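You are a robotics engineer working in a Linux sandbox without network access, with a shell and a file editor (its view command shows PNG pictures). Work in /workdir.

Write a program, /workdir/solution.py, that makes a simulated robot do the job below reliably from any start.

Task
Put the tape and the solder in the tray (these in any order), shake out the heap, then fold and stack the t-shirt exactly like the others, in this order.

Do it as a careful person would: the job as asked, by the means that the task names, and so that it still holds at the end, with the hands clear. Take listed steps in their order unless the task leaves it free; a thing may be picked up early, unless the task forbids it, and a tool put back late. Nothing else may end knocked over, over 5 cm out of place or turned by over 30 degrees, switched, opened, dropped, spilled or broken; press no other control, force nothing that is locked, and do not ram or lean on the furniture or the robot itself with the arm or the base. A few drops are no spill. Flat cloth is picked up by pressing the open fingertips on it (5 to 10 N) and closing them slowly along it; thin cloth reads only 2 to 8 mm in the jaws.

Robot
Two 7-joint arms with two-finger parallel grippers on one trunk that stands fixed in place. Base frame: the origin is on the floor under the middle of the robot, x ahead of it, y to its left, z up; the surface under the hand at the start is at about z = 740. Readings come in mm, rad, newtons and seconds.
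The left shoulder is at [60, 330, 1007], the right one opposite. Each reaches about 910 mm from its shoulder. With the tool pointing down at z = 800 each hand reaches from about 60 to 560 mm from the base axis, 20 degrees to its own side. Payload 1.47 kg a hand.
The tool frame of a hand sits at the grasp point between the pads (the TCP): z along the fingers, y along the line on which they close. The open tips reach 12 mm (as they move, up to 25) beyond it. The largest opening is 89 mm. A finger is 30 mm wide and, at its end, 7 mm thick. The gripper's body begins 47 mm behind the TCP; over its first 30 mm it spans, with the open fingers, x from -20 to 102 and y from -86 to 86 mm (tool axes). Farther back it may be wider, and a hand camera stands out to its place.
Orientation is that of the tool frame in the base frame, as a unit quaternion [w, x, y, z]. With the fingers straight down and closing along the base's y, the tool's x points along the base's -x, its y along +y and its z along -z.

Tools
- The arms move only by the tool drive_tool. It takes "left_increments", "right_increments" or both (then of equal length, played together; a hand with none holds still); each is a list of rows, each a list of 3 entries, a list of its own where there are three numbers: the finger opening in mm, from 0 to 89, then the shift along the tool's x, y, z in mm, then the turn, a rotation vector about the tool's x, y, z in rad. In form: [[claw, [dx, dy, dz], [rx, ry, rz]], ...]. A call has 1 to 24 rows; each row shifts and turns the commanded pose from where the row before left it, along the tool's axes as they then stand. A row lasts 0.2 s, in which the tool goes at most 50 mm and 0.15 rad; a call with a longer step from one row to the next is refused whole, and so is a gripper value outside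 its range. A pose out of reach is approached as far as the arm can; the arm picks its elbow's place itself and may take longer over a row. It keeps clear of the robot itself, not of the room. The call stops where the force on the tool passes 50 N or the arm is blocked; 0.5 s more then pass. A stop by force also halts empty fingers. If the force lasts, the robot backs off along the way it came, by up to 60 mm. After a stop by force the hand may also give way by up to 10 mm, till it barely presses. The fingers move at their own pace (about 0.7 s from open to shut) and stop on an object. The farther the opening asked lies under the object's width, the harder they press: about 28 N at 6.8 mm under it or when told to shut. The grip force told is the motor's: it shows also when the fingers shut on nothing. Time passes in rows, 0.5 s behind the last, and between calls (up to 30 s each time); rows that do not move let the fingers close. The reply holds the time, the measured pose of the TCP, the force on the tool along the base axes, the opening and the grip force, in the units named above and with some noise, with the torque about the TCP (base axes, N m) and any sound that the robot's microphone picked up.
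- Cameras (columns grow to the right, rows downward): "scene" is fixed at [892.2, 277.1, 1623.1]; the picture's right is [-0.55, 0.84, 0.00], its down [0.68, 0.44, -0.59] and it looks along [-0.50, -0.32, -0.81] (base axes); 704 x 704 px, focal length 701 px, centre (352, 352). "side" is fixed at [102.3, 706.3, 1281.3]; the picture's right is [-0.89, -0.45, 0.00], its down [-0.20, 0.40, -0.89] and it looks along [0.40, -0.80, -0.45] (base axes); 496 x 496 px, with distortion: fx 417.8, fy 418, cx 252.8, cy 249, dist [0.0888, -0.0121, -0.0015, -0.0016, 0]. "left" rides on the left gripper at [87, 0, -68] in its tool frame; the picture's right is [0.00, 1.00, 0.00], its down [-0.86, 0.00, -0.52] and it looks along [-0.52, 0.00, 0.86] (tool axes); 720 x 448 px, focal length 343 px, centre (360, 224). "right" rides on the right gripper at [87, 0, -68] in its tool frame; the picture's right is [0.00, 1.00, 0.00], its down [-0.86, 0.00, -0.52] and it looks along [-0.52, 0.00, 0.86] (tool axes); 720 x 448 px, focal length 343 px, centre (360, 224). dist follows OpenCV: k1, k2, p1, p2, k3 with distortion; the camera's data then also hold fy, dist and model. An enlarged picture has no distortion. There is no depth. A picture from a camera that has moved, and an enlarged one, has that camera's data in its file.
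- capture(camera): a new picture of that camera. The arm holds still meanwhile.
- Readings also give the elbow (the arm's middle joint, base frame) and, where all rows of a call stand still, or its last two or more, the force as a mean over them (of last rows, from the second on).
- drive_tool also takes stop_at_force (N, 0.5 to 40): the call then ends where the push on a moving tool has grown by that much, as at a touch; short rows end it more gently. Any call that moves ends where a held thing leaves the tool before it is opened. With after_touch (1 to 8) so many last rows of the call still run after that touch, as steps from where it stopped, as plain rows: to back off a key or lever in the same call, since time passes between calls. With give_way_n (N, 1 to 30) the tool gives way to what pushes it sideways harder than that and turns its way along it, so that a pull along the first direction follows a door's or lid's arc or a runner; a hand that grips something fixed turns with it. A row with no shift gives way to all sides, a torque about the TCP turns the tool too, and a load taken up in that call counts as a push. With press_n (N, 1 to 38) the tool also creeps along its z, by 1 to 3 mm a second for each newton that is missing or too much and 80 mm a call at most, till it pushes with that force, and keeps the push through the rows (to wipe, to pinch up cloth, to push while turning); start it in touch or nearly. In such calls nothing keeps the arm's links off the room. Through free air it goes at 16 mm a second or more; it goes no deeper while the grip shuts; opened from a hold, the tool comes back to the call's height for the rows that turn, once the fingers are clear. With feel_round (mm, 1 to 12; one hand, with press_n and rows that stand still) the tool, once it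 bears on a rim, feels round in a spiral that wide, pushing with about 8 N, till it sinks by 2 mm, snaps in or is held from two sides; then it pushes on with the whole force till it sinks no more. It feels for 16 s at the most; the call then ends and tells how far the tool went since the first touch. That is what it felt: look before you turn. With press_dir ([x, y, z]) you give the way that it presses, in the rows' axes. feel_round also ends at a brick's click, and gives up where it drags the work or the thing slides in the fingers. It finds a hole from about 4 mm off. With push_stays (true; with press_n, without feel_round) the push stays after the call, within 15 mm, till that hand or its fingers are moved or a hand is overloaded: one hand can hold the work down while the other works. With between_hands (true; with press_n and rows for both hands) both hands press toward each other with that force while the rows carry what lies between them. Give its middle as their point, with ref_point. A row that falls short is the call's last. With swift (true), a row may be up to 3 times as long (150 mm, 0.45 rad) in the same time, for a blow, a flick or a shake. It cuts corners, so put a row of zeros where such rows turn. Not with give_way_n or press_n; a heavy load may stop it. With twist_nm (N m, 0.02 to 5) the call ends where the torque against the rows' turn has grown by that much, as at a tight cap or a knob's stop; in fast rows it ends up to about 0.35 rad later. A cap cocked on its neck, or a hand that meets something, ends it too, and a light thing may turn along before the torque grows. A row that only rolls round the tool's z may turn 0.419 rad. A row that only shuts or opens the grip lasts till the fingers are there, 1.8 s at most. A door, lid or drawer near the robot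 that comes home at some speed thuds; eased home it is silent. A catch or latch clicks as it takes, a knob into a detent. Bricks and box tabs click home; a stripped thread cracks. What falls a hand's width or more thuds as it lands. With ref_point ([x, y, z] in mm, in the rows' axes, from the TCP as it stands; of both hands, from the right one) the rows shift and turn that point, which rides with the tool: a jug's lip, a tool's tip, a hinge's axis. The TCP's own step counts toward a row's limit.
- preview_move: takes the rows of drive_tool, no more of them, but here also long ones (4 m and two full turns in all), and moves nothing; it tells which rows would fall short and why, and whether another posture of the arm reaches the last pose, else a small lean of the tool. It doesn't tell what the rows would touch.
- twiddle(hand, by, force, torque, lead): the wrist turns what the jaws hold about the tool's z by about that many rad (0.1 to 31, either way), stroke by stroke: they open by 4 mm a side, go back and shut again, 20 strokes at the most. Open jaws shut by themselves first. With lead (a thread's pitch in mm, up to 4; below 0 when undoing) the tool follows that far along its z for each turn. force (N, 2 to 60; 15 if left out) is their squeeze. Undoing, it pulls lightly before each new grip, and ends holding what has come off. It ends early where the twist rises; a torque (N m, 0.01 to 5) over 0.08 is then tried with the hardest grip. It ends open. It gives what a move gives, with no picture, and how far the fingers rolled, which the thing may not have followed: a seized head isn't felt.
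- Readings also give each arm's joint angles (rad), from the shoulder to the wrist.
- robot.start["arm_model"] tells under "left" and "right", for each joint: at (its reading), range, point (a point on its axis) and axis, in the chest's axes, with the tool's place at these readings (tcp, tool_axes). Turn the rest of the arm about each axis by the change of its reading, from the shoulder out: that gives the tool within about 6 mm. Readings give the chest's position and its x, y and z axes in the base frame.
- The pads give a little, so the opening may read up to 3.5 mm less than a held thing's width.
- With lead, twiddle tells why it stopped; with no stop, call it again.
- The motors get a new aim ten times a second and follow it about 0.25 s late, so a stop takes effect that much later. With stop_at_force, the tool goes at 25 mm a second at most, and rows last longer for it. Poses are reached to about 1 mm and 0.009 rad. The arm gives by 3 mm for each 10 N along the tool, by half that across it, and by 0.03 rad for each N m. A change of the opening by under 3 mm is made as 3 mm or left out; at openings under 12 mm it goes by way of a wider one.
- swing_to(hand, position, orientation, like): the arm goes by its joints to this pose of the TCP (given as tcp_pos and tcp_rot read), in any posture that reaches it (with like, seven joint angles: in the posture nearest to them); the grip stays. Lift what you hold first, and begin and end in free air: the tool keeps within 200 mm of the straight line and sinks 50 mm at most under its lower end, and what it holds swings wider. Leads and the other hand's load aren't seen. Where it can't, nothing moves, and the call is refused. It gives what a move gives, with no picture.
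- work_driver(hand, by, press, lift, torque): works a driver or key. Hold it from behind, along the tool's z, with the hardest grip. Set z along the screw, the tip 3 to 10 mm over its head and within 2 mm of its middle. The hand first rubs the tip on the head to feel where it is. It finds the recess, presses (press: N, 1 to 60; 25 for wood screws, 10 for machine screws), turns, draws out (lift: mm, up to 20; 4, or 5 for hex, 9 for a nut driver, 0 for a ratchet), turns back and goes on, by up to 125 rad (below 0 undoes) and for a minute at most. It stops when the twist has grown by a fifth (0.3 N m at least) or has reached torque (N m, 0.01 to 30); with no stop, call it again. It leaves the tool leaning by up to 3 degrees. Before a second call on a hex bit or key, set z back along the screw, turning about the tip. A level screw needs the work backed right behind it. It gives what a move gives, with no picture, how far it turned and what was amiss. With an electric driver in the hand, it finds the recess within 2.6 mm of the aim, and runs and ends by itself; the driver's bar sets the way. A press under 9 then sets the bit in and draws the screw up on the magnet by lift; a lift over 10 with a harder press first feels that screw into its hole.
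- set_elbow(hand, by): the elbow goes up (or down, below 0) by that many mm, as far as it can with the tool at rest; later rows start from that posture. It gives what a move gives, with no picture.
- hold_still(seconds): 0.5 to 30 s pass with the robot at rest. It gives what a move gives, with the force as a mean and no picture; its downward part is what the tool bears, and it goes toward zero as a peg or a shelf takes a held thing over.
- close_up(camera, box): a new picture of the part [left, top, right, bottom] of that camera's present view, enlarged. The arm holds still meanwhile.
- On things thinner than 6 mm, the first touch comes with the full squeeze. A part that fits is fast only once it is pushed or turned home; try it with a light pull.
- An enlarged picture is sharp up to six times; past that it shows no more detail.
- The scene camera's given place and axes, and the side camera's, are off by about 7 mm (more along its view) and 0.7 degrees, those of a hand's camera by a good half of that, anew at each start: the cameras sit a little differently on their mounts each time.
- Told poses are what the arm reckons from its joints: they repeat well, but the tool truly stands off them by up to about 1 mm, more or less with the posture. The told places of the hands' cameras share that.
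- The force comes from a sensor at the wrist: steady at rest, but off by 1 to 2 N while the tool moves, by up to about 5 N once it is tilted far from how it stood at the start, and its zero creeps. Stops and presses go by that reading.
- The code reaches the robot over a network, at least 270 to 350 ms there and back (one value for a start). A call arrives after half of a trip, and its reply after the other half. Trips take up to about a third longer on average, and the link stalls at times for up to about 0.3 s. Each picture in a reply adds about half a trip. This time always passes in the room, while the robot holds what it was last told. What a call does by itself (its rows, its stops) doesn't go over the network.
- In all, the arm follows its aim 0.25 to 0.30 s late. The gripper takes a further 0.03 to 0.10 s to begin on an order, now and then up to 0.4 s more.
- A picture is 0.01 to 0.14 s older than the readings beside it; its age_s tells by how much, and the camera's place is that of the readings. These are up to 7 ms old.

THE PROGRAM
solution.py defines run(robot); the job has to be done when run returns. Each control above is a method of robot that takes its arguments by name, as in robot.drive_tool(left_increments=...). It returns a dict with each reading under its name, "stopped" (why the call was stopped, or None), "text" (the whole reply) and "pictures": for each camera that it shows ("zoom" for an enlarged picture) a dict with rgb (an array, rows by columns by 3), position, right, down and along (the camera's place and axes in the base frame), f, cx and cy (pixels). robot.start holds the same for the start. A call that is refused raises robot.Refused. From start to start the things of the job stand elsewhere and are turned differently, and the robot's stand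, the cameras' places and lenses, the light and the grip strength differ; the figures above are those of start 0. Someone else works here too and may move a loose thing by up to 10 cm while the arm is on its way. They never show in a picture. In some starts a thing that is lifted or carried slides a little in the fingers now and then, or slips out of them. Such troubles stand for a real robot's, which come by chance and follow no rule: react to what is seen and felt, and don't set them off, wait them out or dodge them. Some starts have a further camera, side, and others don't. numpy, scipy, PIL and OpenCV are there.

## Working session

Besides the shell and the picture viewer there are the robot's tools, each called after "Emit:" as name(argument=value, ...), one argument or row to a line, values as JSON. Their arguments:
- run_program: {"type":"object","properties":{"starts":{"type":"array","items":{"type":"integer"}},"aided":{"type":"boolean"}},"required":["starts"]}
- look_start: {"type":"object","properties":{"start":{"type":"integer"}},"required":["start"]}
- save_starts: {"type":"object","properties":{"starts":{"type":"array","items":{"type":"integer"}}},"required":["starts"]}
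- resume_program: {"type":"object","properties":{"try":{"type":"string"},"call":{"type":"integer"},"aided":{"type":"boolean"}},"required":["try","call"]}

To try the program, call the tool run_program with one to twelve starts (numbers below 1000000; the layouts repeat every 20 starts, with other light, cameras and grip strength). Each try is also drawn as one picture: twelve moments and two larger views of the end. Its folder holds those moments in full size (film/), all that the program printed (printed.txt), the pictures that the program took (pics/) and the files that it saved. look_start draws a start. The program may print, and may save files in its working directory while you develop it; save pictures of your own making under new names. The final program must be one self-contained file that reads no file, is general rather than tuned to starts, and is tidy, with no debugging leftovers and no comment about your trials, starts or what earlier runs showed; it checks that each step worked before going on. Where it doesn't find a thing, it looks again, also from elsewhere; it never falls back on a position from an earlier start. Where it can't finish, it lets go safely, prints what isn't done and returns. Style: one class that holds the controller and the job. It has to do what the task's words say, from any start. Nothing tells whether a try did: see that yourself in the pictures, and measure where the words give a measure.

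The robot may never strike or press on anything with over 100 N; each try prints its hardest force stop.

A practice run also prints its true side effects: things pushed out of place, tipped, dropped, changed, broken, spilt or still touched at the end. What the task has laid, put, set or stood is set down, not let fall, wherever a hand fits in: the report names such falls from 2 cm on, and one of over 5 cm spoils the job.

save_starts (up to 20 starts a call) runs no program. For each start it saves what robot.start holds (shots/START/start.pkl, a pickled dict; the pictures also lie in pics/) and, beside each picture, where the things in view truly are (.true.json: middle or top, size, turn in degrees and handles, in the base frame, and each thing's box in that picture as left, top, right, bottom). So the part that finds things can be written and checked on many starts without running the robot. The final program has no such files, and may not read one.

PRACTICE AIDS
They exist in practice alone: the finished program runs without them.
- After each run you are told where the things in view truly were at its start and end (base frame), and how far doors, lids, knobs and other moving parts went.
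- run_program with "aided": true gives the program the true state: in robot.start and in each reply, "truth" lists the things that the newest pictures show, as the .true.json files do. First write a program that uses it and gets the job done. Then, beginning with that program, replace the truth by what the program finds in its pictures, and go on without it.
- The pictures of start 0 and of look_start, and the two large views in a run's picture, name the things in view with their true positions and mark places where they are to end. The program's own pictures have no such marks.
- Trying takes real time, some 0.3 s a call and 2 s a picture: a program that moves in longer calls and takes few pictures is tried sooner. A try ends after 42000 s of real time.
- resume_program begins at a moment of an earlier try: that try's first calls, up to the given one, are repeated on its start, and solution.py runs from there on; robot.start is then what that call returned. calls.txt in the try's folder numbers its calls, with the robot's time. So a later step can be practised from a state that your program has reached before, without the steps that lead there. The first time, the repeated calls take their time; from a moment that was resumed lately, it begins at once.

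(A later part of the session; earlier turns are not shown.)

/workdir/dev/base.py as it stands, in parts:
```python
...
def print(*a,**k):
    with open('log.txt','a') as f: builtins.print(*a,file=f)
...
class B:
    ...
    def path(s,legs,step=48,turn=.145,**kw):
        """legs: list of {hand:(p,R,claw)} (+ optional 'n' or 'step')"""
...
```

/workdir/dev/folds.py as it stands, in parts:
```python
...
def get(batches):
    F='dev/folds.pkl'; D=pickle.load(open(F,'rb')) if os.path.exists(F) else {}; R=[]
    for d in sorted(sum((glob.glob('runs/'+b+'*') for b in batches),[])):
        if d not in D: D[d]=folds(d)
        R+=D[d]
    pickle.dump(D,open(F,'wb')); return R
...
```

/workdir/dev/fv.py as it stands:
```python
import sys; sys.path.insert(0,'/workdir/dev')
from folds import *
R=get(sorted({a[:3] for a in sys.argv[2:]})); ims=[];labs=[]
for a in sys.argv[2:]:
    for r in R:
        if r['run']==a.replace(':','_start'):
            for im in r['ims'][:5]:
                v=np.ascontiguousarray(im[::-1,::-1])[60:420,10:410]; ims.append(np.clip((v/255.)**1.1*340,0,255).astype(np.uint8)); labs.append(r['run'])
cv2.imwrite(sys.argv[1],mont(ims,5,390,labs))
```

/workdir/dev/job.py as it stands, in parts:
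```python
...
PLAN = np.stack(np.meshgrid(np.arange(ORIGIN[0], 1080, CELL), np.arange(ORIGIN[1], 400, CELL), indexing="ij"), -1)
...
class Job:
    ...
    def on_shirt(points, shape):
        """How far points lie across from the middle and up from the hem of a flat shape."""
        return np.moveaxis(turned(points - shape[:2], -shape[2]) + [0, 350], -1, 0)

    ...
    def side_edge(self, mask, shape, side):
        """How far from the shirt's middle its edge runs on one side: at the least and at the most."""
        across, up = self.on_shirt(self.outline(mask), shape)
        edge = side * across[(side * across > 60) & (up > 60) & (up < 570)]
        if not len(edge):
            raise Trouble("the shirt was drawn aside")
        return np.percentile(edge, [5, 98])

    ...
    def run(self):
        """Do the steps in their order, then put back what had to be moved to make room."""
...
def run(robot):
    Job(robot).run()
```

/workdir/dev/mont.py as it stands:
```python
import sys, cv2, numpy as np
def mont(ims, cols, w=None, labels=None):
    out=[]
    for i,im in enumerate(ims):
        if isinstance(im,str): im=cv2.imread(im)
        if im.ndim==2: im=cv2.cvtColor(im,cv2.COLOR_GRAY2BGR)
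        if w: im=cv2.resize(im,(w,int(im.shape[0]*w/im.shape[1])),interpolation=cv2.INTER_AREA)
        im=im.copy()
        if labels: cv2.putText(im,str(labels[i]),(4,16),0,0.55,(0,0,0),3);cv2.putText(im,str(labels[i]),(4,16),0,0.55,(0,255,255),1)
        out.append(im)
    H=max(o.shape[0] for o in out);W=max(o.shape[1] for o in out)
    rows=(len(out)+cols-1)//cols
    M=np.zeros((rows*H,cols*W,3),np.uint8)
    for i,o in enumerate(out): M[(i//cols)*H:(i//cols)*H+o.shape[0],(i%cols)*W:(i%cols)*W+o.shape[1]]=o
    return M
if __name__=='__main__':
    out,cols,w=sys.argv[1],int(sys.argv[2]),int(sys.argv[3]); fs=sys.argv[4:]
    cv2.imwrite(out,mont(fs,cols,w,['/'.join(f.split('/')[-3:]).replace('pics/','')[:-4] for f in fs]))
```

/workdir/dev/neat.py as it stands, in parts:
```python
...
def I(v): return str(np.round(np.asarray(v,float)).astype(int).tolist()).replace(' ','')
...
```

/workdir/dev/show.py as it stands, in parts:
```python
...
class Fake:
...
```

Emit:
run_program(
  starts=[52,53,54,55,56,57,58,59,60,61,62,63],
  aided=false,
)

```text
start 52: the program ran to its end; ended at 443 s after 199 calls; force stops 0; side effects: none; picture: runs/044_start52/film.png
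truly, at the start (base frame, mm): tape middle [346.0, -86.0, 749.0], turned -107.0 degrees; tray top [454.0, 84.0, 744.0], turned -73.0 degrees; solder middle [373.0, -408.0, 752.0], turned 71.0 degrees; red t-shirt middle [651.0, -219.0, 793.0], its own corners (two of the hem, then the upper outer ends) [[556.0, -192.0, 742.0], [605.0, -210.0, 741.0], [553.0, -300.0, 753.0], [573.0, -267.0, 744.0]], the middle of its top edge [675.0, -217.0, 833.0], 12% lying open; tray middle [454.0, 84.0, 753.0], turned -73.0 degrees
truly, at the end (base frame, mm): tape middle [448.0, 106.0, 753.0], turned -105.0 degrees; tray top [458.0, 83.0, 744.0], turned -72.0 degrees; solder middle [483.0, 57.0, 756.0], turned 73.0 degrees; red t-shirt middle [521.0, -707.0, 793.0], its own corners (two of the hem, then the upper outer ends) [[633.0, -643.0, 785.0], [632.0, -807.0, 793.0], [636.0, -776.0, 793.0], [618.0, -608.0, 799.0]], the middle of its top edge [710.0, -696.0, 781.0], 30% lying open; tray middle [458.0, 83.0, 753.0], turned -72.0 degrees; folded red t-shirt middle [533.0, -708.0, 769.0], turned -87.0 degrees
The job is done.

start 53: the program ran to its end; ended at 794 s after 312 calls; force stops 0; side effects: none; picture: runs/044_start53/film.png
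truly, at the start (base frame, mm): tape middle [366.0, -41.0, 749.0], turned -96.0 degrees; tray top [431.0, 117.0, 744.0], turned -73.0 degrees; solder middle [403.0, -467.0, 752.0], turned 117.0 degrees; red t-shirt middle [641.0, -240.0, 793.0], its own corners (two of the hem, then the upper outer ends) [[736.0, -268.0, 742.0], [687.0, -249.0, 741.0], [739.0, -159.0, 753.0], [719.0, -193.0, 744.0]], the middle of its top edge [617.0, -242.0, 833.0], 12% lying open; tray middle [431.0, 117.0, 753.0], turned -73.0 degrees
truly, at the end (base frame, mm): tape middle [416.0, 135.0, 753.0], turned -93.0 degrees; tray top [428.0, 114.0, 744.0], turned -72.0 degrees; solder middle [451.0, 90.0, 756.0], turned 119.0 degrees; red t-shirt middle [525.0, -685.0, 794.0], its own corners (two of the hem, then the upper outer ends) [[658.0, -646.0, 792.0], [635.0, -787.0, 784.0], [594.0, -842.0, 762.0], [615.0, -614.0, 810.0]], the middle of its top edge [711.0, -701.0, 781.0], 29% lying open; tray middle [428.0, 114.0, 753.0], turned -72.0 degrees; folded red t-shirt middle [551.0, -684.0, 769.0], turned -96.0 degrees
shaking out: stopped in row 16 (right hand): the held thing left the tool; the commanded pose is now the measured one
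The job is done.

start 54: the program ran to its end; ended at 455 s after 199 calls; force stops 0; side effects: none; picture: runs/044_start54/film.png
truly, at the start (base frame, mm): tape middle [339.0, -41.0, 749.0], turned -100.0 degrees; tray top [472.0, 78.0, 744.0], turned -112.0 degrees; solder middle [402.0, -423.0, 752.0], turned 103.0 degrees; red t-shirt middle [651.0, -219.0, 793.0], its own corners (two of the hem, then the upper outer ends) [[556.0, -192.0, 742.0], [605.0, -210.0, 741.0], [553.0, -300.0, 753.0], [573.0, -267.0, 744.0]], the middle of its top edge [675.0, -217.0, 833.0], 12% lying open; tray middle [472.0, 78.0, 753.0], turned -112.0 degrees
truly, at the end (base frame, mm): tape middle [486.0, 102.0, 753.0], turned -99.0 degrees; tray top [475.0, 76.0, 744.0], turned -112.0 degrees; solder middle [479.0, 43.0, 756.0], turned 103.0 degrees; red t-shirt middle [545.0, -682.0, 794.0], its own corners (two of the hem, then the upper outer ends) [[652.0, -623.0, 790.0], [626.0, -745.0, 783.0], [643.0, -736.0, 785.0], [626.0, -650.0, 804.0]], the middle of its top edge [748.0, -678.0, 779.0], 29% lying open; tray middle [475.0, 76.0, 753.0], turned -112.0 degrees; folded red t-shirt middle [559.0, -672.0, 769.0], turned -86.0 degrees
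The job is done.

start 55: the program ran to its end; ended at 703 s after 284 calls; force stops 0; side effects: none; picture: runs/044_start55/film.png
truly, at the start (base frame, mm): tape middle [408.0, -21.0, 749.0], turned -79.0 degrees; tray top [402.0, 140.0, 744.0], turned -89.0 degrees; solder middle [395.0, -452.0, 752.0], turned 121.0 degrees; red t-shirt middle [646.0, -241.0, 779.0], its own corners (two of the hem, then the upper outer ends) [[774.0, -246.0, 742.0], [634.0, -275.0, 741.0], [749.0, -133.0, 742.0], [731.0, -308.0, 741.0]], the middle of its top edge [512.0, -209.0, 744.0], 13% lying open; tray middle [402.0, 140.0, 753.0], turned -89.0 degrees
truly, at the end (base frame, mm): tape middle [402.0, 167.0, 753.0], turned -78.0 degrees; tray top [404.0, 140.0, 744.0], turned -88.0 degrees; solder middle [422.0, 113.0, 756.0], turned 121.0 degrees; red t-shirt middle [490.0, -708.0, 795.0], its own corners (two of the hem, then the upper outer ends) [[602.0, -681.0, 788.0], [595.0, -792.0, 783.0], [600.0, -807.0, 790.0], [592.0, -687.0, 804.0]], the middle of its top edge [679.0, -711.0, 781.0], 28% lying open; tray middle [404.0, 140.0, 753.0], turned -88.0 degrees; folded red t-shirt middle [508.0, -702.0, 769.0], turned -97.0 degrees
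The job is done.

start 56: the program ran to its end; ended at 489 s after 213 calls; force stops 0; side effects: none; picture: runs/044_start56/film.png
truly, at the start (base frame, mm): tape middle [385.0, -33.0, 749.0], turned -117.0 degrees; tray top [449.0, 113.0, 744.0], turned -115.0 degrees; solder middle [398.0, -406.0, 752.0], turned 119.0 degrees; red t-shirt middle [646.0, -241.0, 779.0], its own corners (two of the hem, then the upper outer ends) [[774.0, -246.0, 742.0], [634.0, -275.0, 741.0], [749.0, -133.0, 742.0], [731.0, -308.0, 741.0]], the middle of its top edge [512.0, -209.0, 744.0], 13% lying open; tray middle [449.0, 113.0, 753.0], turned -115.0 degrees
truly, at the end (base frame, mm): tape middle [458.0, 138.0, 753.0], turned -117.0 degrees; tray top [449.0, 110.0, 744.0], turned -114.0 degrees; solder middle [450.0, 75.0, 756.0], turned 119.0 degrees; red t-shirt middle [488.0, -726.0, 795.0], its own corners (two of the hem, then the upper outer ends) [[599.0, -676.0, 782.0], [590.0, -824.0, 794.0], [605.0, -822.0, 785.0], [568.0, -613.0, 798.0]], the middle of its top edge [679.0, -690.0, 781.0], 28% lying open; tray middle [449.0, 110.0, 753.0], turned -114.0 degrees; folded red t-shirt middle [516.0, -720.0, 769.0], turned -86.0 degrees
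The job is done.

start 57: the program ran to its end; ended at 497 s after 220 calls; force stops 0; side effects: none; picture: runs/044_start57/film.png
truly, at the start (base frame, mm): tape middle [383.0, -36.0, 749.0], turned -67.0 degrees; tray top [458.0, 140.0, 744.0], turned -107.0 degrees; solder middle [354.0, -404.0, 752.0], turned 128.0 degrees; red t-shirt middle [646.0, -241.0, 779.0], its own corners (two of the hem, then the upper outer ends) [[774.0, -246.0, 742.0], [634.0, -275.0, 741.0], [749.0, -133.0, 742.0], [731.0, -308.0, 741.0]], the middle of its top edge [512.0, -209.0, 744.0], 13% lying open; tray middle [458.0, 140.0, 753.0], turned -107.0 degrees
truly, at the end (base frame, mm): tape middle [467.0, 164.0, 753.0], turned -66.0 degrees; tray top [459.0, 138.0, 744.0], turned -107.0 degrees; solder middle [467.0, 101.0, 756.0], turned 129.0 degrees; red t-shirt middle [555.0, -681.0, 794.0], its own corners (two of the hem, then the upper outer ends) [[641.0, -587.0, 784.0], [660.0, -711.0, 785.0], [685.0, -742.0, 780.0], [615.0, -612.0, 795.0]], the middle of its top edge [740.0, -614.0, 784.0], 30% lying open; tray middle [459.0, 138.0, 753.0], turned -107.0 degrees; folded red t-shirt middle [566.0, -671.0, 769.0], turned -75.0 degrees
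The job is done.

start 58: the program ran to its end; ended at 825 s after 345 calls; force stops 0; side effects: none; picture: runs/044_start58/film.png
truly, at the start (base frame, mm): tape middle [388.0, -45.0, 749.0], turned -91.0 degrees; tray top [468.0, 118.0, 744.0], turned -75.0 degrees; solder middle [391.0, -443.0, 752.0], turned 76.0 degrees; red t-shirt middle [651.0, -219.0, 793.0], its own corners (two of the hem, then the upper outer ends) [[556.0, -192.0, 742.0], [605.0, -210.0, 741.0], [553.0, -300.0, 753.0], [573.0, -267.0, 744.0]], the middle of its top edge [675.0, -217.0, 833.0], 12% lying open; tray middle [468.0, 118.0, 753.0], turned -75.0 degrees
truly, at the end (base frame, mm): tape middle [463.0, 139.0, 753.0], turned -90.0 degrees; tray top [471.0, 118.0, 744.0], turned -75.0 degrees; solder middle [496.0, 88.0, 756.0], turned 75.0 degrees; red t-shirt middle [488.0, -693.0, 796.0], its own corners (two of the hem, then the upper outer ends) [[607.0, -580.0, 781.0], [605.0, -752.0, 787.0], [597.0, -743.0, 800.0], [577.0, -628.0, 798.0]], the middle of its top edge [669.0, -670.0, 782.0], 27% lying open; tray middle [471.0, 118.0, 753.0], turned -75.0 degrees; folded red t-shirt middle [505.0, -688.0, 769.0], turned -84.0 degrees
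shirt: it is not the size of the others, its edges are not over theirs
The job is done.

start 59: the program ran to its end; ended at 459 s after 200 calls; force stops 0; side effects: none; picture: runs/044_start59/film.png
truly, at the start (base frame, mm): tape middle [365.0, -100.0, 749.0], turned -71.0 degrees; tray top [437.0, 100.0, 744.0], turned -79.0 degrees; solder middle [356.0, -467.0, 752.0], turned 112.0 degrees; red t-shirt middle [651.0, -219.0, 793.0], its own corners (two of the hem, then the upper outer ends) [[556.0, -192.0, 742.0], [605.0, -211.0, 741.0], [553.0, -301.0, 753.0], [573.0, -267.0, 744.0]], the middle of its top edge [675.0, -218.0, 833.0], 12% lying open; tray middle [437.0, 100.0, 753.0], turned -79.0 degrees
truly, at the end (base frame, mm): tape middle [433.0, 124.0, 753.0], turned -70.0 degrees; tray top [439.0, 98.0, 744.0], turned -78.0 degrees; solder middle [461.0, 70.0, 756.0], turned 113.0 degrees; red t-shirt middle [519.0, -723.0, 795.0], its own corners (two of the hem, then the upper outer ends) [[590.0, -655.0, 784.0], [638.0, -830.0, 787.0], [623.0, -764.0, 780.0], [620.0, -680.0, 792.0]], the middle of its top edge [720.0, -712.0, 775.0], 30% lying open; tray middle [439.0, 98.0, 753.0], turned -78.0 degrees; folded red t-shirt middle [531.0, -722.0, 769.0], turned -88.0 degrees
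The job is done.

start 60: the program ran to its end; ended at 486 s after 221 calls; force stops 0; side effects: none; picture: runs/044_start60/film.png
truly, at the start (base frame, mm): tape middle [350.0, -37.0, 749.0], turned -94.0 degrees; tray top [410.0, 95.0, 744.0], turned -107.0 degrees; solder middle [403.0, -437.0, 752.0], turned 97.0 degrees; red t-shirt middle [641.0, -240.0, 793.0], its own corners (two of the hem, then the upper outer ends) [[736.0, -268.0, 742.0], [687.0, -249.0, 741.0], [739.0, -159.0, 753.0], [719.0, -193.0, 744.0]], the middle of its top edge [617.0, -242.0, 833.0], 12% lying open; tray middle [410.0, 95.0, 753.0], turned -107.0 degrees
truly, at the end (base frame, mm): tape middle [422.0, 118.0, 753.0], turned -93.0 degrees; tray top [413.0, 92.0, 744.0], turned -106.0 degrees; solder middle [422.0, 59.0, 756.0], turned 111.0 degrees; red t-shirt middle [502.0, -695.0, 796.0], its own corners (two of the hem, then the upper outer ends) [[626.0, -649.0, 791.0], [601.0, -764.0, 793.0], [611.0, -748.0, 803.0], [591.0, -649.0, 809.0]], the middle of its top edge [689.0, -664.0, 781.0], 28% lying open; tray middle [413.0, 92.0, 753.0], turned -106.0 degrees; folded red t-shirt middle [521.0, -686.0, 769.0], turned -84.0 degrees
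tape: the grip is empty
The job is done.

start 61: the program ran to its end; ended at 456 s after 201 calls; force stops 0; side effects: none; picture: runs/044_start61/film.png
truly, at the start (base frame, mm): tape middle [370.0, -86.0, 749.0], turned -104.0 degrees; tray top [475.0, 119.0, 744.0], turned -115.0 degrees; solder middle [386.0, -460.0, 752.0], turned 97.0 degrees; red t-shirt middle [641.0, -240.0, 793.0], its own corners (two of the hem, then the upper outer ends) [[736.0, -268.0, 742.0], [687.0, -249.0, 741.0], [739.0, -159.0, 753.0], [719.0, -193.0, 744.0]], the middle of its top edge [617.0, -242.0, 833.0], 12% lying open; tray middle [475.0, 119.0, 753.0], turned -115.0 degrees
truly, at the end (base frame, mm): tape middle [487.0, 143.0, 753.0], turned -102.0 degrees; tray top [478.0, 118.0, 744.0], turned -114.0 degrees; solder middle [481.0, 82.0, 756.0], turned 99.0 degrees; red t-shirt middle [526.0, -693.0, 795.0], its own corners (two of the hem, then the upper outer ends) [[646.0, -618.0, 784.0], [625.0, -737.0, 786.0], [636.0, -794.0, 781.0], [627.0, -651.0, 793.0]], the middle of its top edge [720.0, -677.0, 781.0], 28% lying open; tray middle [478.0, 118.0, 753.0], turned -114.0 degrees; folded red t-shirt middle [540.0, -682.0, 769.0], turned -88.0 degrees
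The job is done.

start 62: the program ran to its end; ended at 479 s after 213 calls; force stops 0; side effects: none; picture: runs/044_start62/film.png
truly, at the start (base frame, mm): tape middle [349.0, -93.0, 749.0], turned -103.0 degrees; tray top [475.0, 88.0, 744.0], turned -73.0 degrees; solder middle [385.0, -419.0, 752.0], turned 61.0 degrees; red t-shirt middle [646.0, -241.0, 779.0], its own corners (two of the hem, then the upper outer ends) [[774.0, -246.0, 742.0], [634.0, -276.0, 741.0], [749.0, -134.0, 742.0], [731.0, -309.0, 741.0]], the middle of its top edge [511.0, -209.0, 744.0], 13% lying open; tray middle [475.0, 88.0, 753.0], turned -73.0 degrees
truly, at the end (base frame, mm): tape middle [465.0, 112.0, 753.0], turned -100.0 degrees; tray top [476.0, 88.0, 744.0], turned -72.0 degrees; solder middle [502.0, 65.0, 756.0], turned 62.0 degrees; red t-shirt middle [526.0, -667.0, 793.0], its own corners (two of the hem, then the upper outer ends) [[608.0, -581.0, 783.0], [643.0, -740.0, 784.0], [637.0, -756.0, 793.0], [616.0, -592.0, 799.0]], the middle of its top edge [722.0, -653.0, 782.0], 31% lying open; tray middle [476.0, 88.0, 753.0], turned -72.0 degrees; folded red t-shirt middle [541.0, -664.0, 769.0], turned -91.0 degrees
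The job is done.

start 63: the program ran to its end; ended at 439 s after 200 calls; force stops 0; side effects: none; picture: runs/044_start63/film.png
truly, at the start (base frame, mm): tape middle [376.0, -89.0, 749.0], turned -97.0 degrees; tray top [442.0, 77.0, 744.0], turned -104.0 degrees; solder middle [362.0, -452.0, 752.0], turned 119.0 degrees; red t-shirt middle [641.0, -241.0, 793.0], its own corners (two of the hem, then the upper outer ends) [[736.0, -268.0, 742.0], [687.0, -249.0, 741.0], [739.0, -159.0, 753.0], [719.0, -193.0, 744.0]], the middle of its top edge [617.0, -242.0, 833.0], 12% lying open; tray middle [442.0, 77.0, 753.0], turned -104.0 degrees
truly, at the end (base frame, mm): tape middle [448.0, 102.0, 753.0], turned -92.0 degrees; tray top [442.0, 78.0, 744.0], turned -104.0 degrees; solder middle [449.0, 42.0, 756.0], turned 119.0 degrees; red t-shirt middle [519.0, -704.0, 793.0], its own corners (two of the hem, then the upper outer ends) [[630.0, -665.0, 784.0], [610.0, -834.0, 795.0], [624.0, -803.0, 787.0], [625.0, -657.0, 787.0]], the middle of its top edge [719.0, -700.0, 781.0], 30% lying open; tray middle [442.0, 78.0, 753.0], turned -104.0 degrees; folded red t-shirt middle [534.0, -699.0, 769.0], turned -92.0 degrees
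The job is done.
```

```bash
cd /workdir; cat > dev/t044.txt <<'EOF'
52 533 -708 -87
53 551 -684 -96
54 559 -672 -86
55 508 -702 -97
56 516 -720 -86
57 566 -671 -75
58 505 -688 -84
59 531 -722 -88
60 521 -686 -84
61 540 -682 -88
62 541 -664 -91
63 534 -699 -92
EOF
python dev/ends.py view/en044.png 044 dev/t044.txt; python dev/acc.py 044; python dev/stacks.py view/st044.png 044 >/dev/null
```

```text
044_start52 mount [4,1,6] tilt 0.6 print [4,4] far 190 near 182 L [146,149] R [142,150] box [372,299] rect [299,372]
044_start53 mount [2,1,7] tilt -0.8 print [-14,6] far 174 near 200 L [140,150] R [141,147] box [374,297] rect [292,368]
044_start54 mount [0,3,-3] tilt -2.0 print [8,-9] far 191 near 196 L [131,137] R [151,155] box [387,292] rect [290,385]
044_start55 mount [-3,-3,-7] tilt 2.8 print [-2,2] far 188 near 192 L [130,135] R [146,152] box [380,287] rect [287,379]
044_start56 mount [-2,-3,-5] tilt 4.0 print [-13,8] far 179 near 203 L [139,144] R [137,144] box [382,288] rect [288,382]
044_start57 mount [-5,-1,-6] tilt 1.8 print [10,-2] far 192 near 189 L [134,139] R [146,150] box [381,289] rect [287,380]
044_start58 mount [4,-3,-6] tilt -0.6 print [-1,-6] far 185 near 181 L [130,132] R [145,150] box [366,282] rect [282,366]
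044_start59 mount [5,-3,-1] tilt 0.4 print [18,2] far 196 near 189 L [134,137] R [141,150] box [385,287] rect [287,385]
044_start60 mount [0,-3,-3] tilt 3.2 print [-2,-2] far 187 near 193 L [133,135] R [135,140] box [380,275] rect [275,380]
044_start61 mount [1,0,3] tilt 4.2 print [4,-2] far 191 near 185 L [130,133] R [143,152] box [376,285] rect [284,375]
044_start62 mount [3,3,-3] tilt 5.2 print [14,-3] far 193 near 193 L [144,145] R [150,155] box [386,300] rect [299,384]
044_start63 mount [-3,-2,-4] tilt 3.0 print [4,6] far 193 near 189 L [140,143] R [142,149] box [382,292] rect [291,381]
044_start52 0 larger [-5,10] beyond [[5,6],[-10,4]] stick [5,8] along 6 across 2 tilt 1.0 fill 0.903 | pile tilt 0.1
044_start53 0 larger [-6,7] beyond [[-8,3],[2,4]] stick [8,8] along -8 across 6 tilt -1.0 fill 0.890 | pile tilt 0.4
044_start54 0 larger [7,3] beyond [[5,-2],[2,5]] stick [7,6] along 12 across -0 tilt -1.6 fill 0.899 | pile tilt -0.7
044_start55 0 larger [3,-1] beyond [[3,-4],[0,2]] stick [7,7] along 0 across 10 tilt 1.0 fill 0.883 | pile tilt -0.9
044_start56 0 larger [6,2] beyond [[0,5],[6,-3]] stick [11,5] along -4 across 5 tilt 2.0 fill 0.884 | pile tilt -1.3
044_start57 0 larger [4,-2] beyond [[7,-2],[-3,0]] stick [4,3] along 13 across 4 tilt -0.1 fill 0.919 | pile tilt -0.5
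044_start58 0 larger [3,21] beyond [[5,4],[-2,16]] stick [5,5] along 8 across 13 tilt 2.9 fill 0.910 | pile tilt -0.7
044_start58 1 larger [-10,-8] beyond [[-4,-7],[-6,-1]] stick [3,5] along -3 across 2 tilt -1.7 fill 0.911 | pile tilt -0.9
044_start59 0 larger [9,-3] beyond [[12,-4],[-2,1]] stick [4,8] along 19 across 6 tilt -1.0 fill 0.903 | pile tilt -0.9
044_start60 0 larger [3,-12] beyond [[3,-5],[0,-7]] stick [5,4] along 1 across -1 tilt 2.1 fill 0.897 | pile tilt -0.8
044_start61 0 larger [1,-6] beyond [[8,-7],[-7,1]] stick [4,8] along 8 across 4 tilt 2.8 fill 0.901 | pile tilt -0.8
044_start62 0 larger [8,12] beyond [[6,9],[3,3]] stick [6,4] along 16 across -1 tilt 3.1 fill 0.907 | pile tilt -1.9
044_start63 0 larger [5,0] beyond [[9,0],[-4,1]] stick [4,6] along 8 across 7 tilt 2.8 fill 0.906 | pile tilt -0.4
```

View /workdir/view/en044.png

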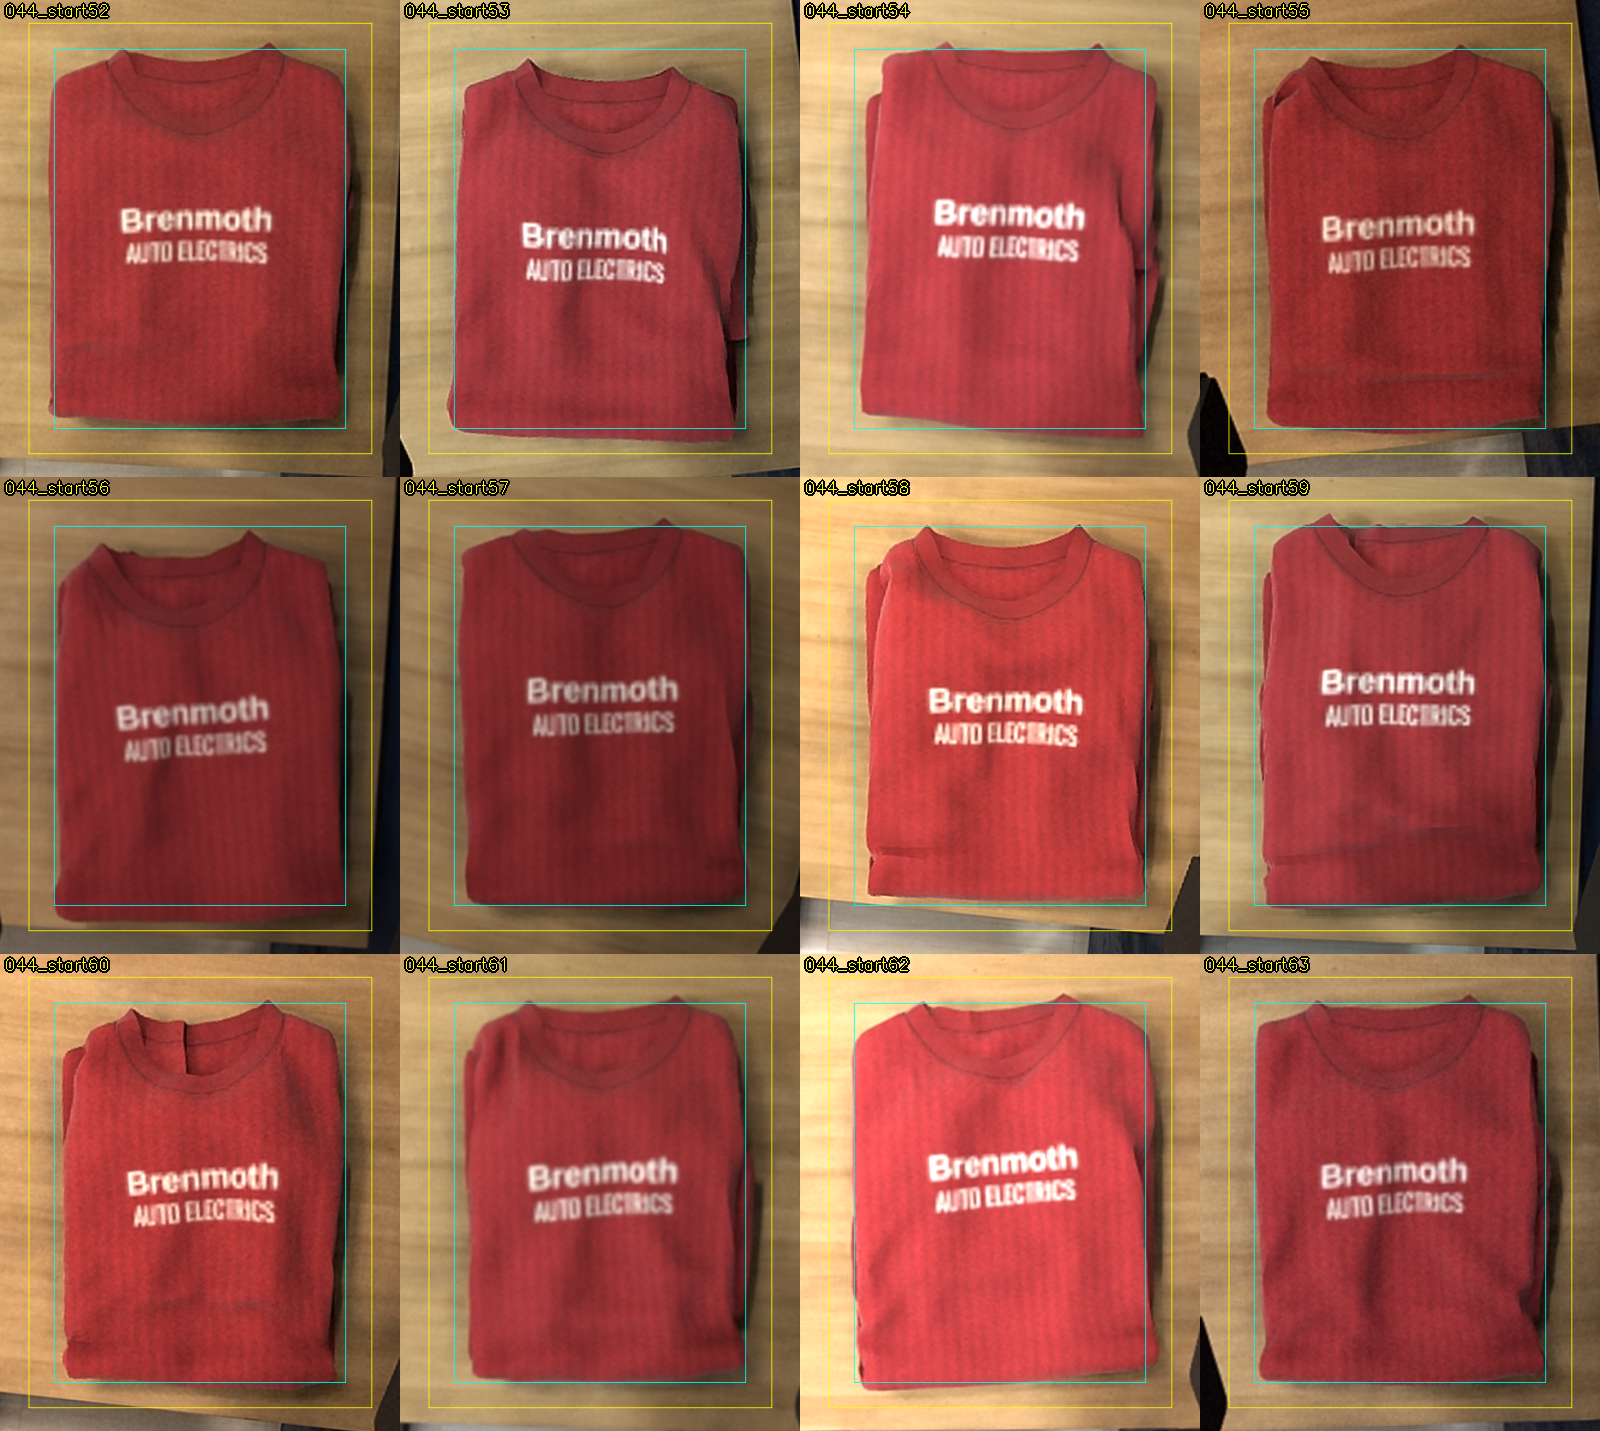

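```bash
cd /workdir; python dev/folds.py x 044; python dev/fv.py view/f.png 044:53.0 044:54.0 044:58.0 044:60.0; ls runs/044_start53/pics | grep png | tail -14 | tr '\n' ' '; python - <<'EOF'
import cv2,glob,sys
sys.path.insert(0,'dev')
from mont import mont
fs=sorted(glob.glob('runs/044_start53/pics/*_right.png'))[-4:]
cv2.imwrite('view/g.png',mont([cv2.resize(cv2.imread(f)[40:380,200:480],None,fx=1.7,fy=1.7,interpolation=cv2.INTER_CUBIC) for f in fs],4,None,[f[-13:] for f in fs]))
EOF
```

```text
044_start52.0 head 91.8 hem -1.2 fold -5.4@335 L [119,134,140,136,140,139] R [96,116,128,130,130,126] pack L [140,138,143,143] R [138,134,132,128]
044_start53.0 head 91.4 hem -1.8 fold -2.6@338 L [112,123,124,123,125,133] R [108,119,130,141,159,170] pack L [124,125,129,137] R [142,139,165,172]
044_start54.0 head 91.0 hem -0.6 fold 0.2@336 L [114,132,134,133,130,133] R [112,122,128,126,124,123] pack L [138,137,134,135] R [128,128,126,125]
044_start55.0 head 90.6 hem 0.9 fold -1.7@344 L [98,117,125,120,117,113] R [108,123,129,126,119,115] pack L [120,118,117,115] R [143,134,121,121]
044_start56.0 head 92.9 hem -3.3 fold -5.1@337 L [118,129,137,132,134,161] R [103,115,123,126,123,138] pack L [135,134,136,165] R [136,131,125,140]
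044_start57.0 head 89.9 hem 0.3 fold -0.9@335 L [116,128,130,127,127,133] R [108,120,132,125,123,119] pack L [126,127,129,135] R [140,135,123,121]
044_start58.0 head 89.0 hem 2.9 fold -0.2@331 L [113,131,138,136,137,134] R [105,128,144,156,157,146] pack L [133,134,137,138] R [161,162,161,154]
044_start58.1 head 88.6 hem 2.1 fold 2.8@337 L [125,132,137,132,130,125] R [111,120,125,123,120,118] pack L [141,138,140,133] R [125,127,124,122]
044_start59.0 head 88.5 hem 1.9 fold -1.1@326 L [120,132,133,126,120,119] R [116,122,127,130,138,133] pack L [127,126,122,123] R [135,134,140,136]
044_start60.0 head 91.1 hem -1.0 fold 0.9@341 L [113,125,132,132,129,133] R [103,115,125,118,111,110] pack L [135,134,129,134] R [123,122,115,112]
044_start61.0 head 91.5 hem -0.6 fold -4.4@337 L [118,127,132,130,126,121] R [105,113,124,122,117,121] pack L [134,130,128,123] R [132,124,117,125]
044_start62.0 head 87.9 hem 2.1 fold -2.8@327 L [152,155,148,135,139,137] R [117,124,126,119,124,122] pack L [152,147,149,149] R [139,133,135,122]
044_start63.0 head 91.2 hem -0.7 fold -5.8@340 L [118,131,134,130,128,127] R [112,121,125,122,118,117] pack L [127,128,130,127] R [147,138,126,125]
301_left.png 302_right.png 304_right.png 309_right.png 315_right.png 318_left.png 319_right.png 326_right.png 329_right.png 334_right.png 339_right.png 343_left.png 353_left.png 362_left.png 
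```

View /workdir/view/f.png

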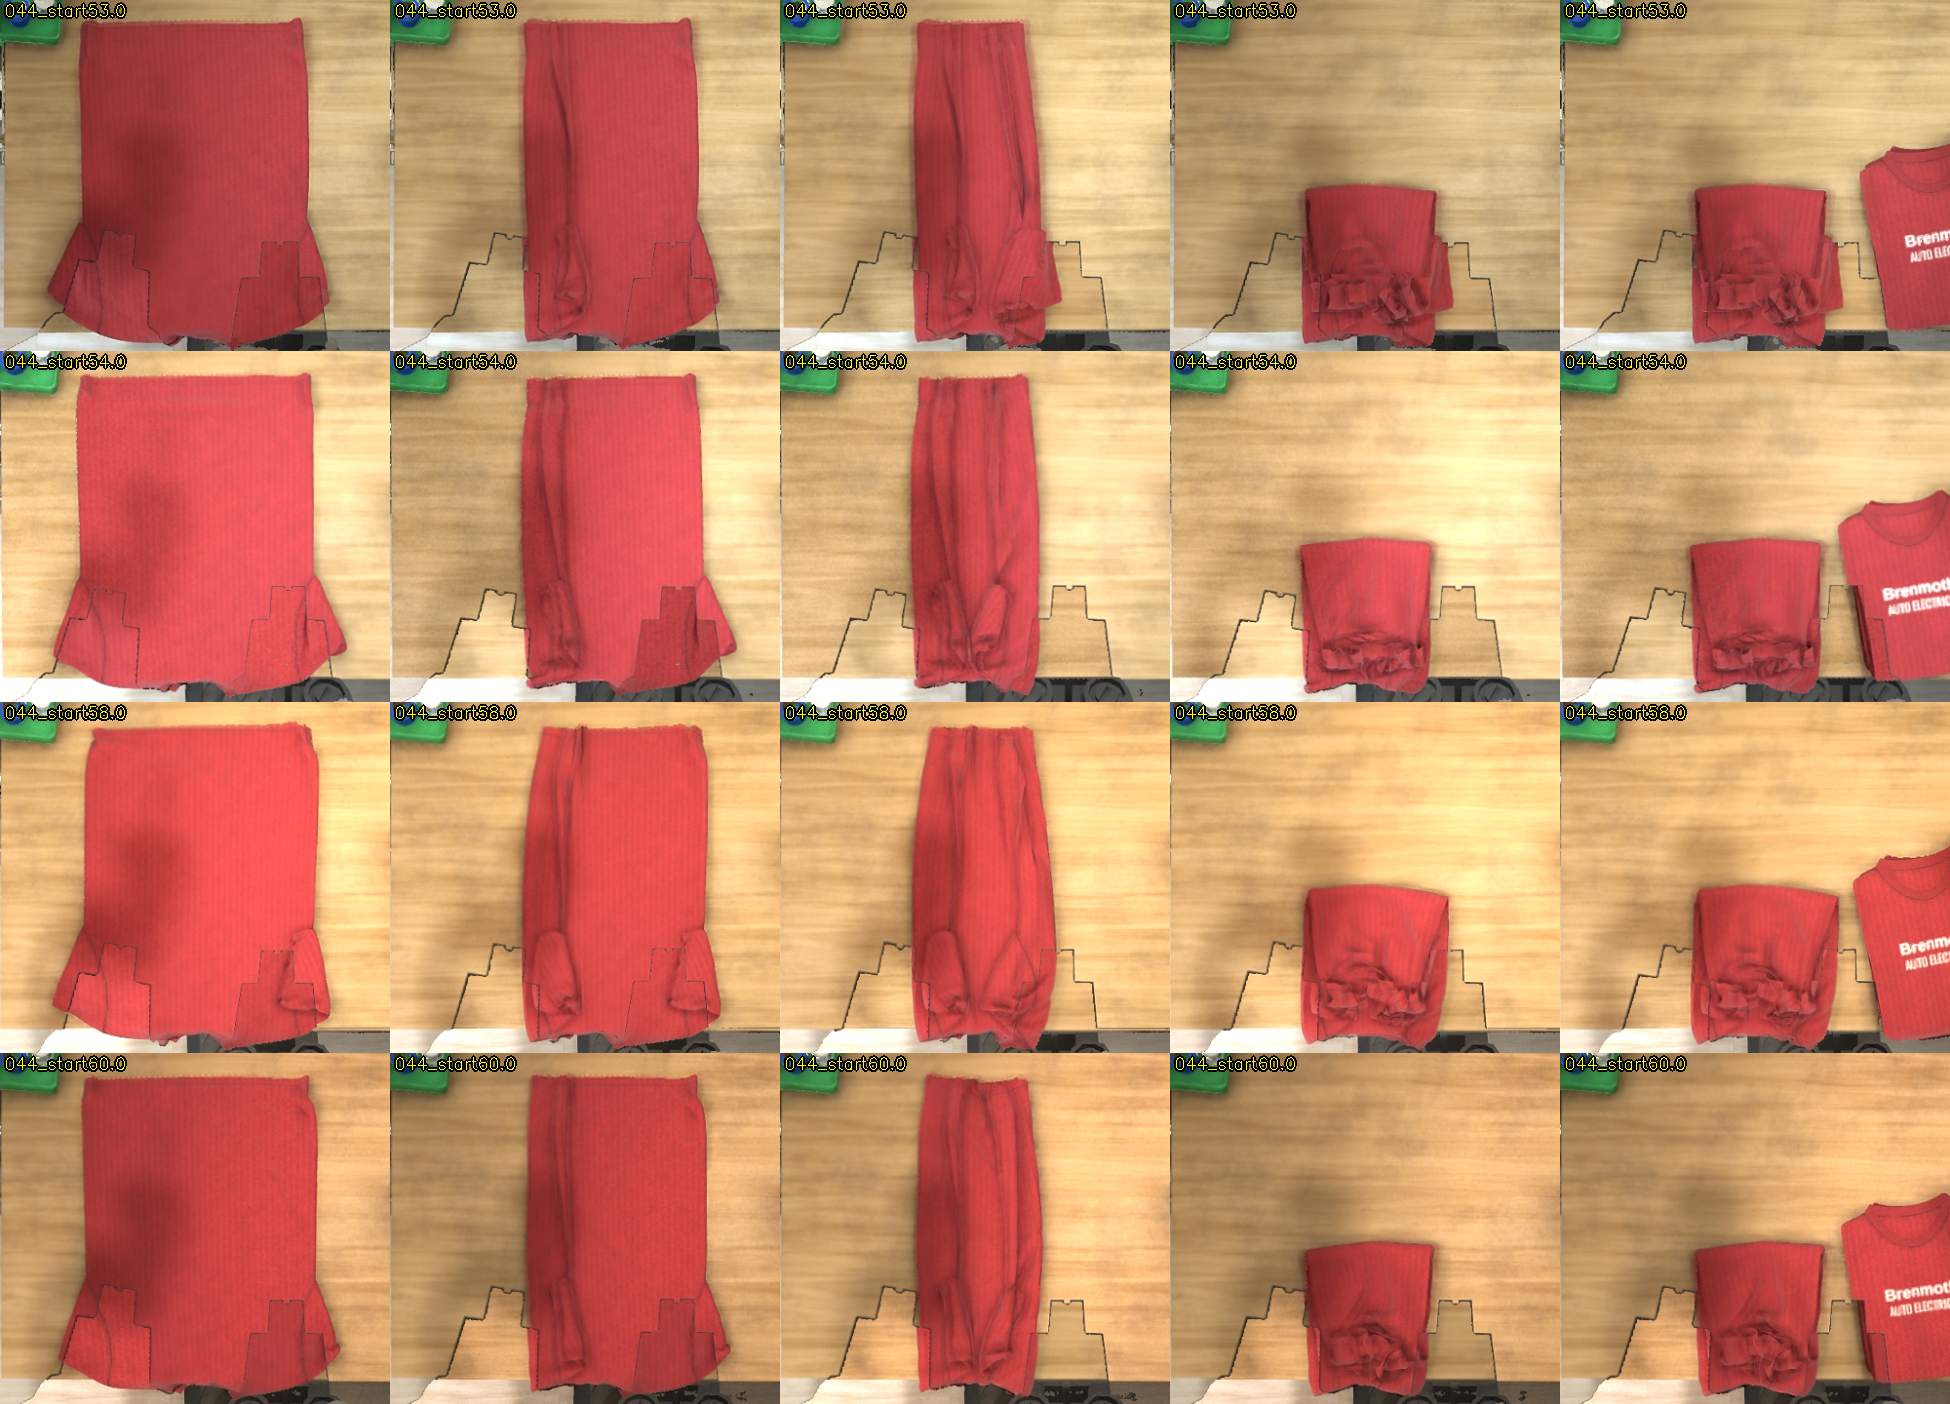

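View /workdir/view/g.png

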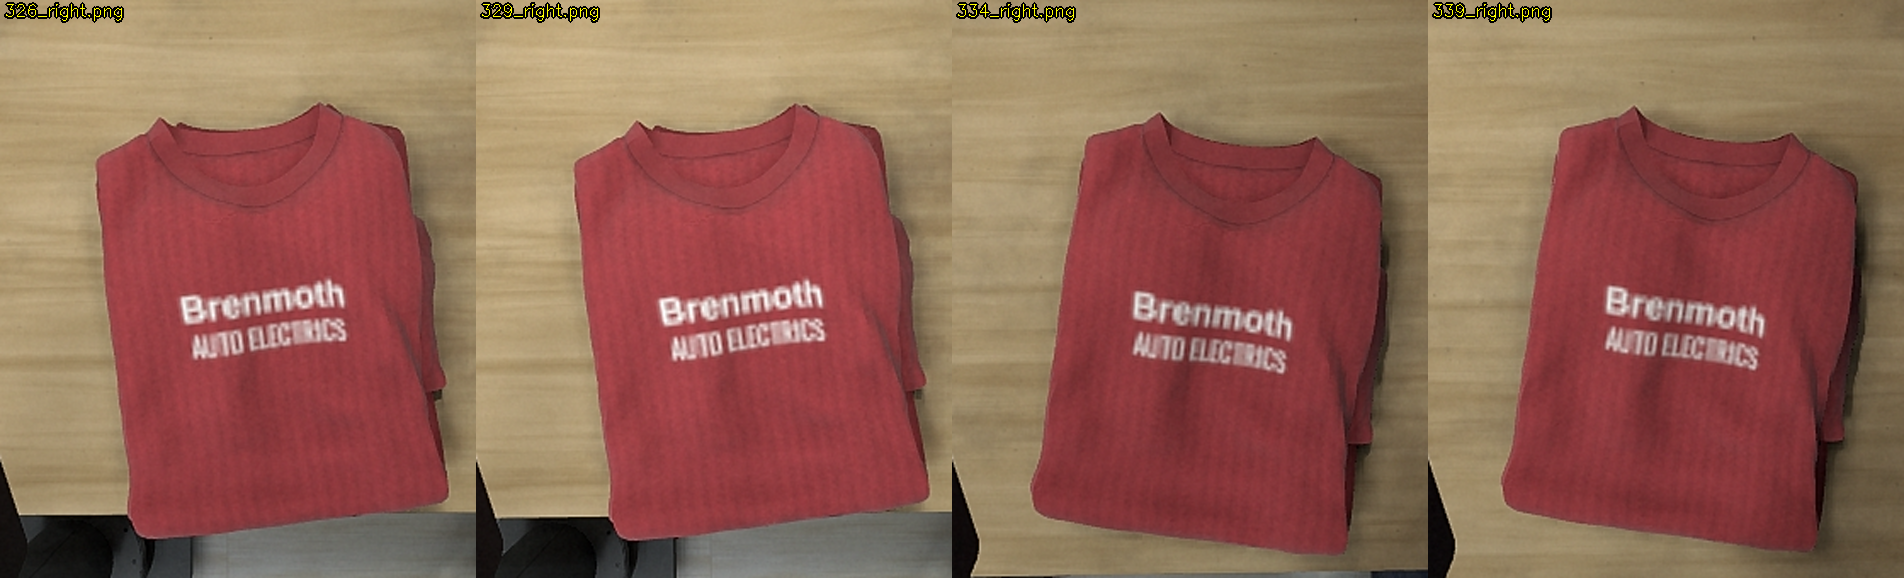

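```bash
cd /workdir; cat > /tmp/r.py <<'EOF'
import sys,re,subprocess; sys.path.insert(0,'/workdir/dev')
from folds import *
R={r['run']:r for r in get(['043','044'])}
A={}
for l in subprocess.run('python dev/acc.py 043 044',shell=True,capture_output=True,text=True).stdout.splitlines():
    w=l.split(); n=[float(x) for x in re.findall(r'-?\d+\.?\d*',l[len(w[0])+len(w[1])+2:])]; A[w[0]+'.'+w[1]]=n
j=Job(Fake()); X=[];Y=[]
for k,r in R.items():
    if k not in A: continue
    a=A[k]; e=[j.side_edge(r['masks'][i],r['shape'],s) for i,s in((1,1),(2,-1))]; p=[j.side_edge(r['masks'][3],r['shape'],s)[1] for s in(1,-1)]
    ac,_=j.on_shirt(PLAN[r['masks'][0]],r['shape'])
    print(k,'L',I(e[0]),'R',I(e[1]),'pack',I(p),'sleeves',I([ac.max(),-ac.min()]),'larger',a[:2],'stick',a[6:8])
    if k not in('043_start40.0','043_start43.0'): X.append([1,r['fold'],r['hem'],r['head']-90,r['at']-335]); Y.append([a[10]-a[12],a[0],a[2],a[4],a[11],a[9]])
X,Y=np.array(X),np.array(Y)
for n,y in zip('tilt length far near fill across'.split(),Y.T):
    c=np.linalg.lstsq(X,y,rcond=None)[0]; print(n,'mean %.2f sd %.2f'%(y.mean(),y.std()),np.round(c,3),'res %.2f'%(y-X@c).std())
c=np.linalg.lstsq(X[:,[0,2,3]],X[:,1],rcond=None)[0]; print('fold ~ hem,head',c,(X[:,1]-X[:,[0,2,3]]@c).std())
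EOF
python /tmp/r.py
```

```text
043_start40.0 L [127,144] R [109,126] pack [148,134] sleeves [288,294] larger [3.0, 36.0] stick [11.0, 18.0]
043_start41.0 L [129,138] R [113,126] pack [138,137] sleeves [298,304] larger [-5.0, -2.0] stick [4.0, 8.0]
043_start42.0 L [122,138] R [110,133] pack [140,136] sleeves [298,270] larger [2.0, 2.0] stick [10.0, 6.0]
043_start43.0 L [127,153] R [100,130] pack [154,156] sleeves [304,263] larger [-2.0, 50.0] stick [9.0, 18.0]
043_start43.1 L [127,146] R [107,140] pack [146,151] sleeves [300,280] larger [3.0, 9.0] stick [4.0, 14.0]
043_start44.0 L [127,136] R [110,137] pack [142,142] sleeves [293,282] larger [-3.0, 5.0] stick [5.0, 10.0]
043_start46.0 L [121,139] R [121,137] pack [141,149] sleeves [288,268] larger [9.0, 0.0] stick [5.0, 7.0]
043_start47.0 L [130,141] R [103,126] pack [141,136] sleeves [299,291] larger [4.0, 17.0] stick [6.0, 9.0]
043_start48.0 L [128,142] R [116,138] pack [148,147] sleeves [284,274] larger [5.0, 5.0] stick [9.0, 3.0]
043_start49.0 L [128,137] R [104,130] pack [141,128] sleeves [295,289] larger [7.0, 1.0] stick [3.0, 7.0]
043_start50.0 L [125,134] R [116,131] pack [135,146] sleeves [301,275] larger [-1.0, 4.0] stick [5.0, 6.0]
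043_start51.0 L [110,130] R [115,129] pack [144,152] sleeves [306,279] larger [12.0, 20.0] stick [5.0, 11.0]
043_start51.1 L [115,133] R [112,146] pack [136,151] sleeves [304,291] larger [-2.0, 8.0] stick [3.0, 8.0]
044_start52.0 L [123,139] R [103,131] pack [144,140] sleeves [302,286] larger [-5.0, 10.0] stick [5.0, 8.0]
044_start53.0 L [117,133] R [111,168] pack [136,172] sleeves [308,268] larger [-6.0, 7.0] stick [8.0, 8.0]
044_start54.0 L [120,134] R [116,129] pack [137,131] sleeves [297,301] larger [7.0, 3.0] stick [7.0, 6.0]
044_start55.0 L [105,123] R [111,131] pack [120,143] sleeves [295,281] larger [3.0, -1.0] stick [7.0, 7.0]
044_start56.0 L [118,160] R [106,137] pack [164,141] sleeves [289,284] larger [6.0, 2.0] stick [11.0, 5.0]
044_start57.0 L [120,131] R [114,132] pack [133,142] sleeves [299,293] larger [4.0, -2.0] stick [4.0, 3.0]
044_start58.0 L [116,139] R [112,159] pack [138,162] sleeves [298,271] larger [3.0, 21.0] stick [5.0, 5.0]
044_start58.1 L [124,137] R [114,126] pack [143,127] sleeves [288,304] larger [-10.0, -8.0] stick [3.0, 5.0]
044_start59.0 L [117,135] R [117,136] pack [127,140] sleeves [288,307] larger [9.0, -3.0] stick [4.0, 8.0]
044_start60.0 L [123,134] R [108,126] pack [136,128] sleeves [297,280] larger [3.0, -12.0] stick [5.0, 4.0]
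044_start61.0 L [119,132] R [107,124] pack [134,132] sleeves [301,289] larger [1.0, -6.0] stick [4.0, 8.0]
044_start62.0 L [135,157] R [117,127] pack [152,140] sleeves [286,284] larger [8.0, 12.0] stick [6.0, 4.0]
044_start63.0 L [123,133] R [115,125] pack [131,147] sleeves [301,295] larger [5.0, 0.0] stick [4.0, 6.0]
tilt mean 1.93 sd 2.06 [ 0.828 -0.431  0.633  0.424 -0.049] res 1.77
length mean 2.46 sd 5.33 [ 1.575 -0.396  0.154  0.794 -0.605] res 4.54
far mean 4.12 sd 5.34 [ 1.953 -0.381  1.869  3.155 -0.796] res 4.26
near mean -1.54 sd 3.70 [-0.202 -0.07  -1.718 -2.613  0.189] res 3.46
fill mean 0.90 sd 0.01 [ 0.905  0.002 -0.002 -0.005 -0.   ] res 0.01
across mean 2.79 sd 5.88 [ 1.232 -0.317  1.531  1.943 -0.398] res 5.59
fold ~ hem,head [-2.2105354   0.99591927  0.27533367] 2.29042593051704
```

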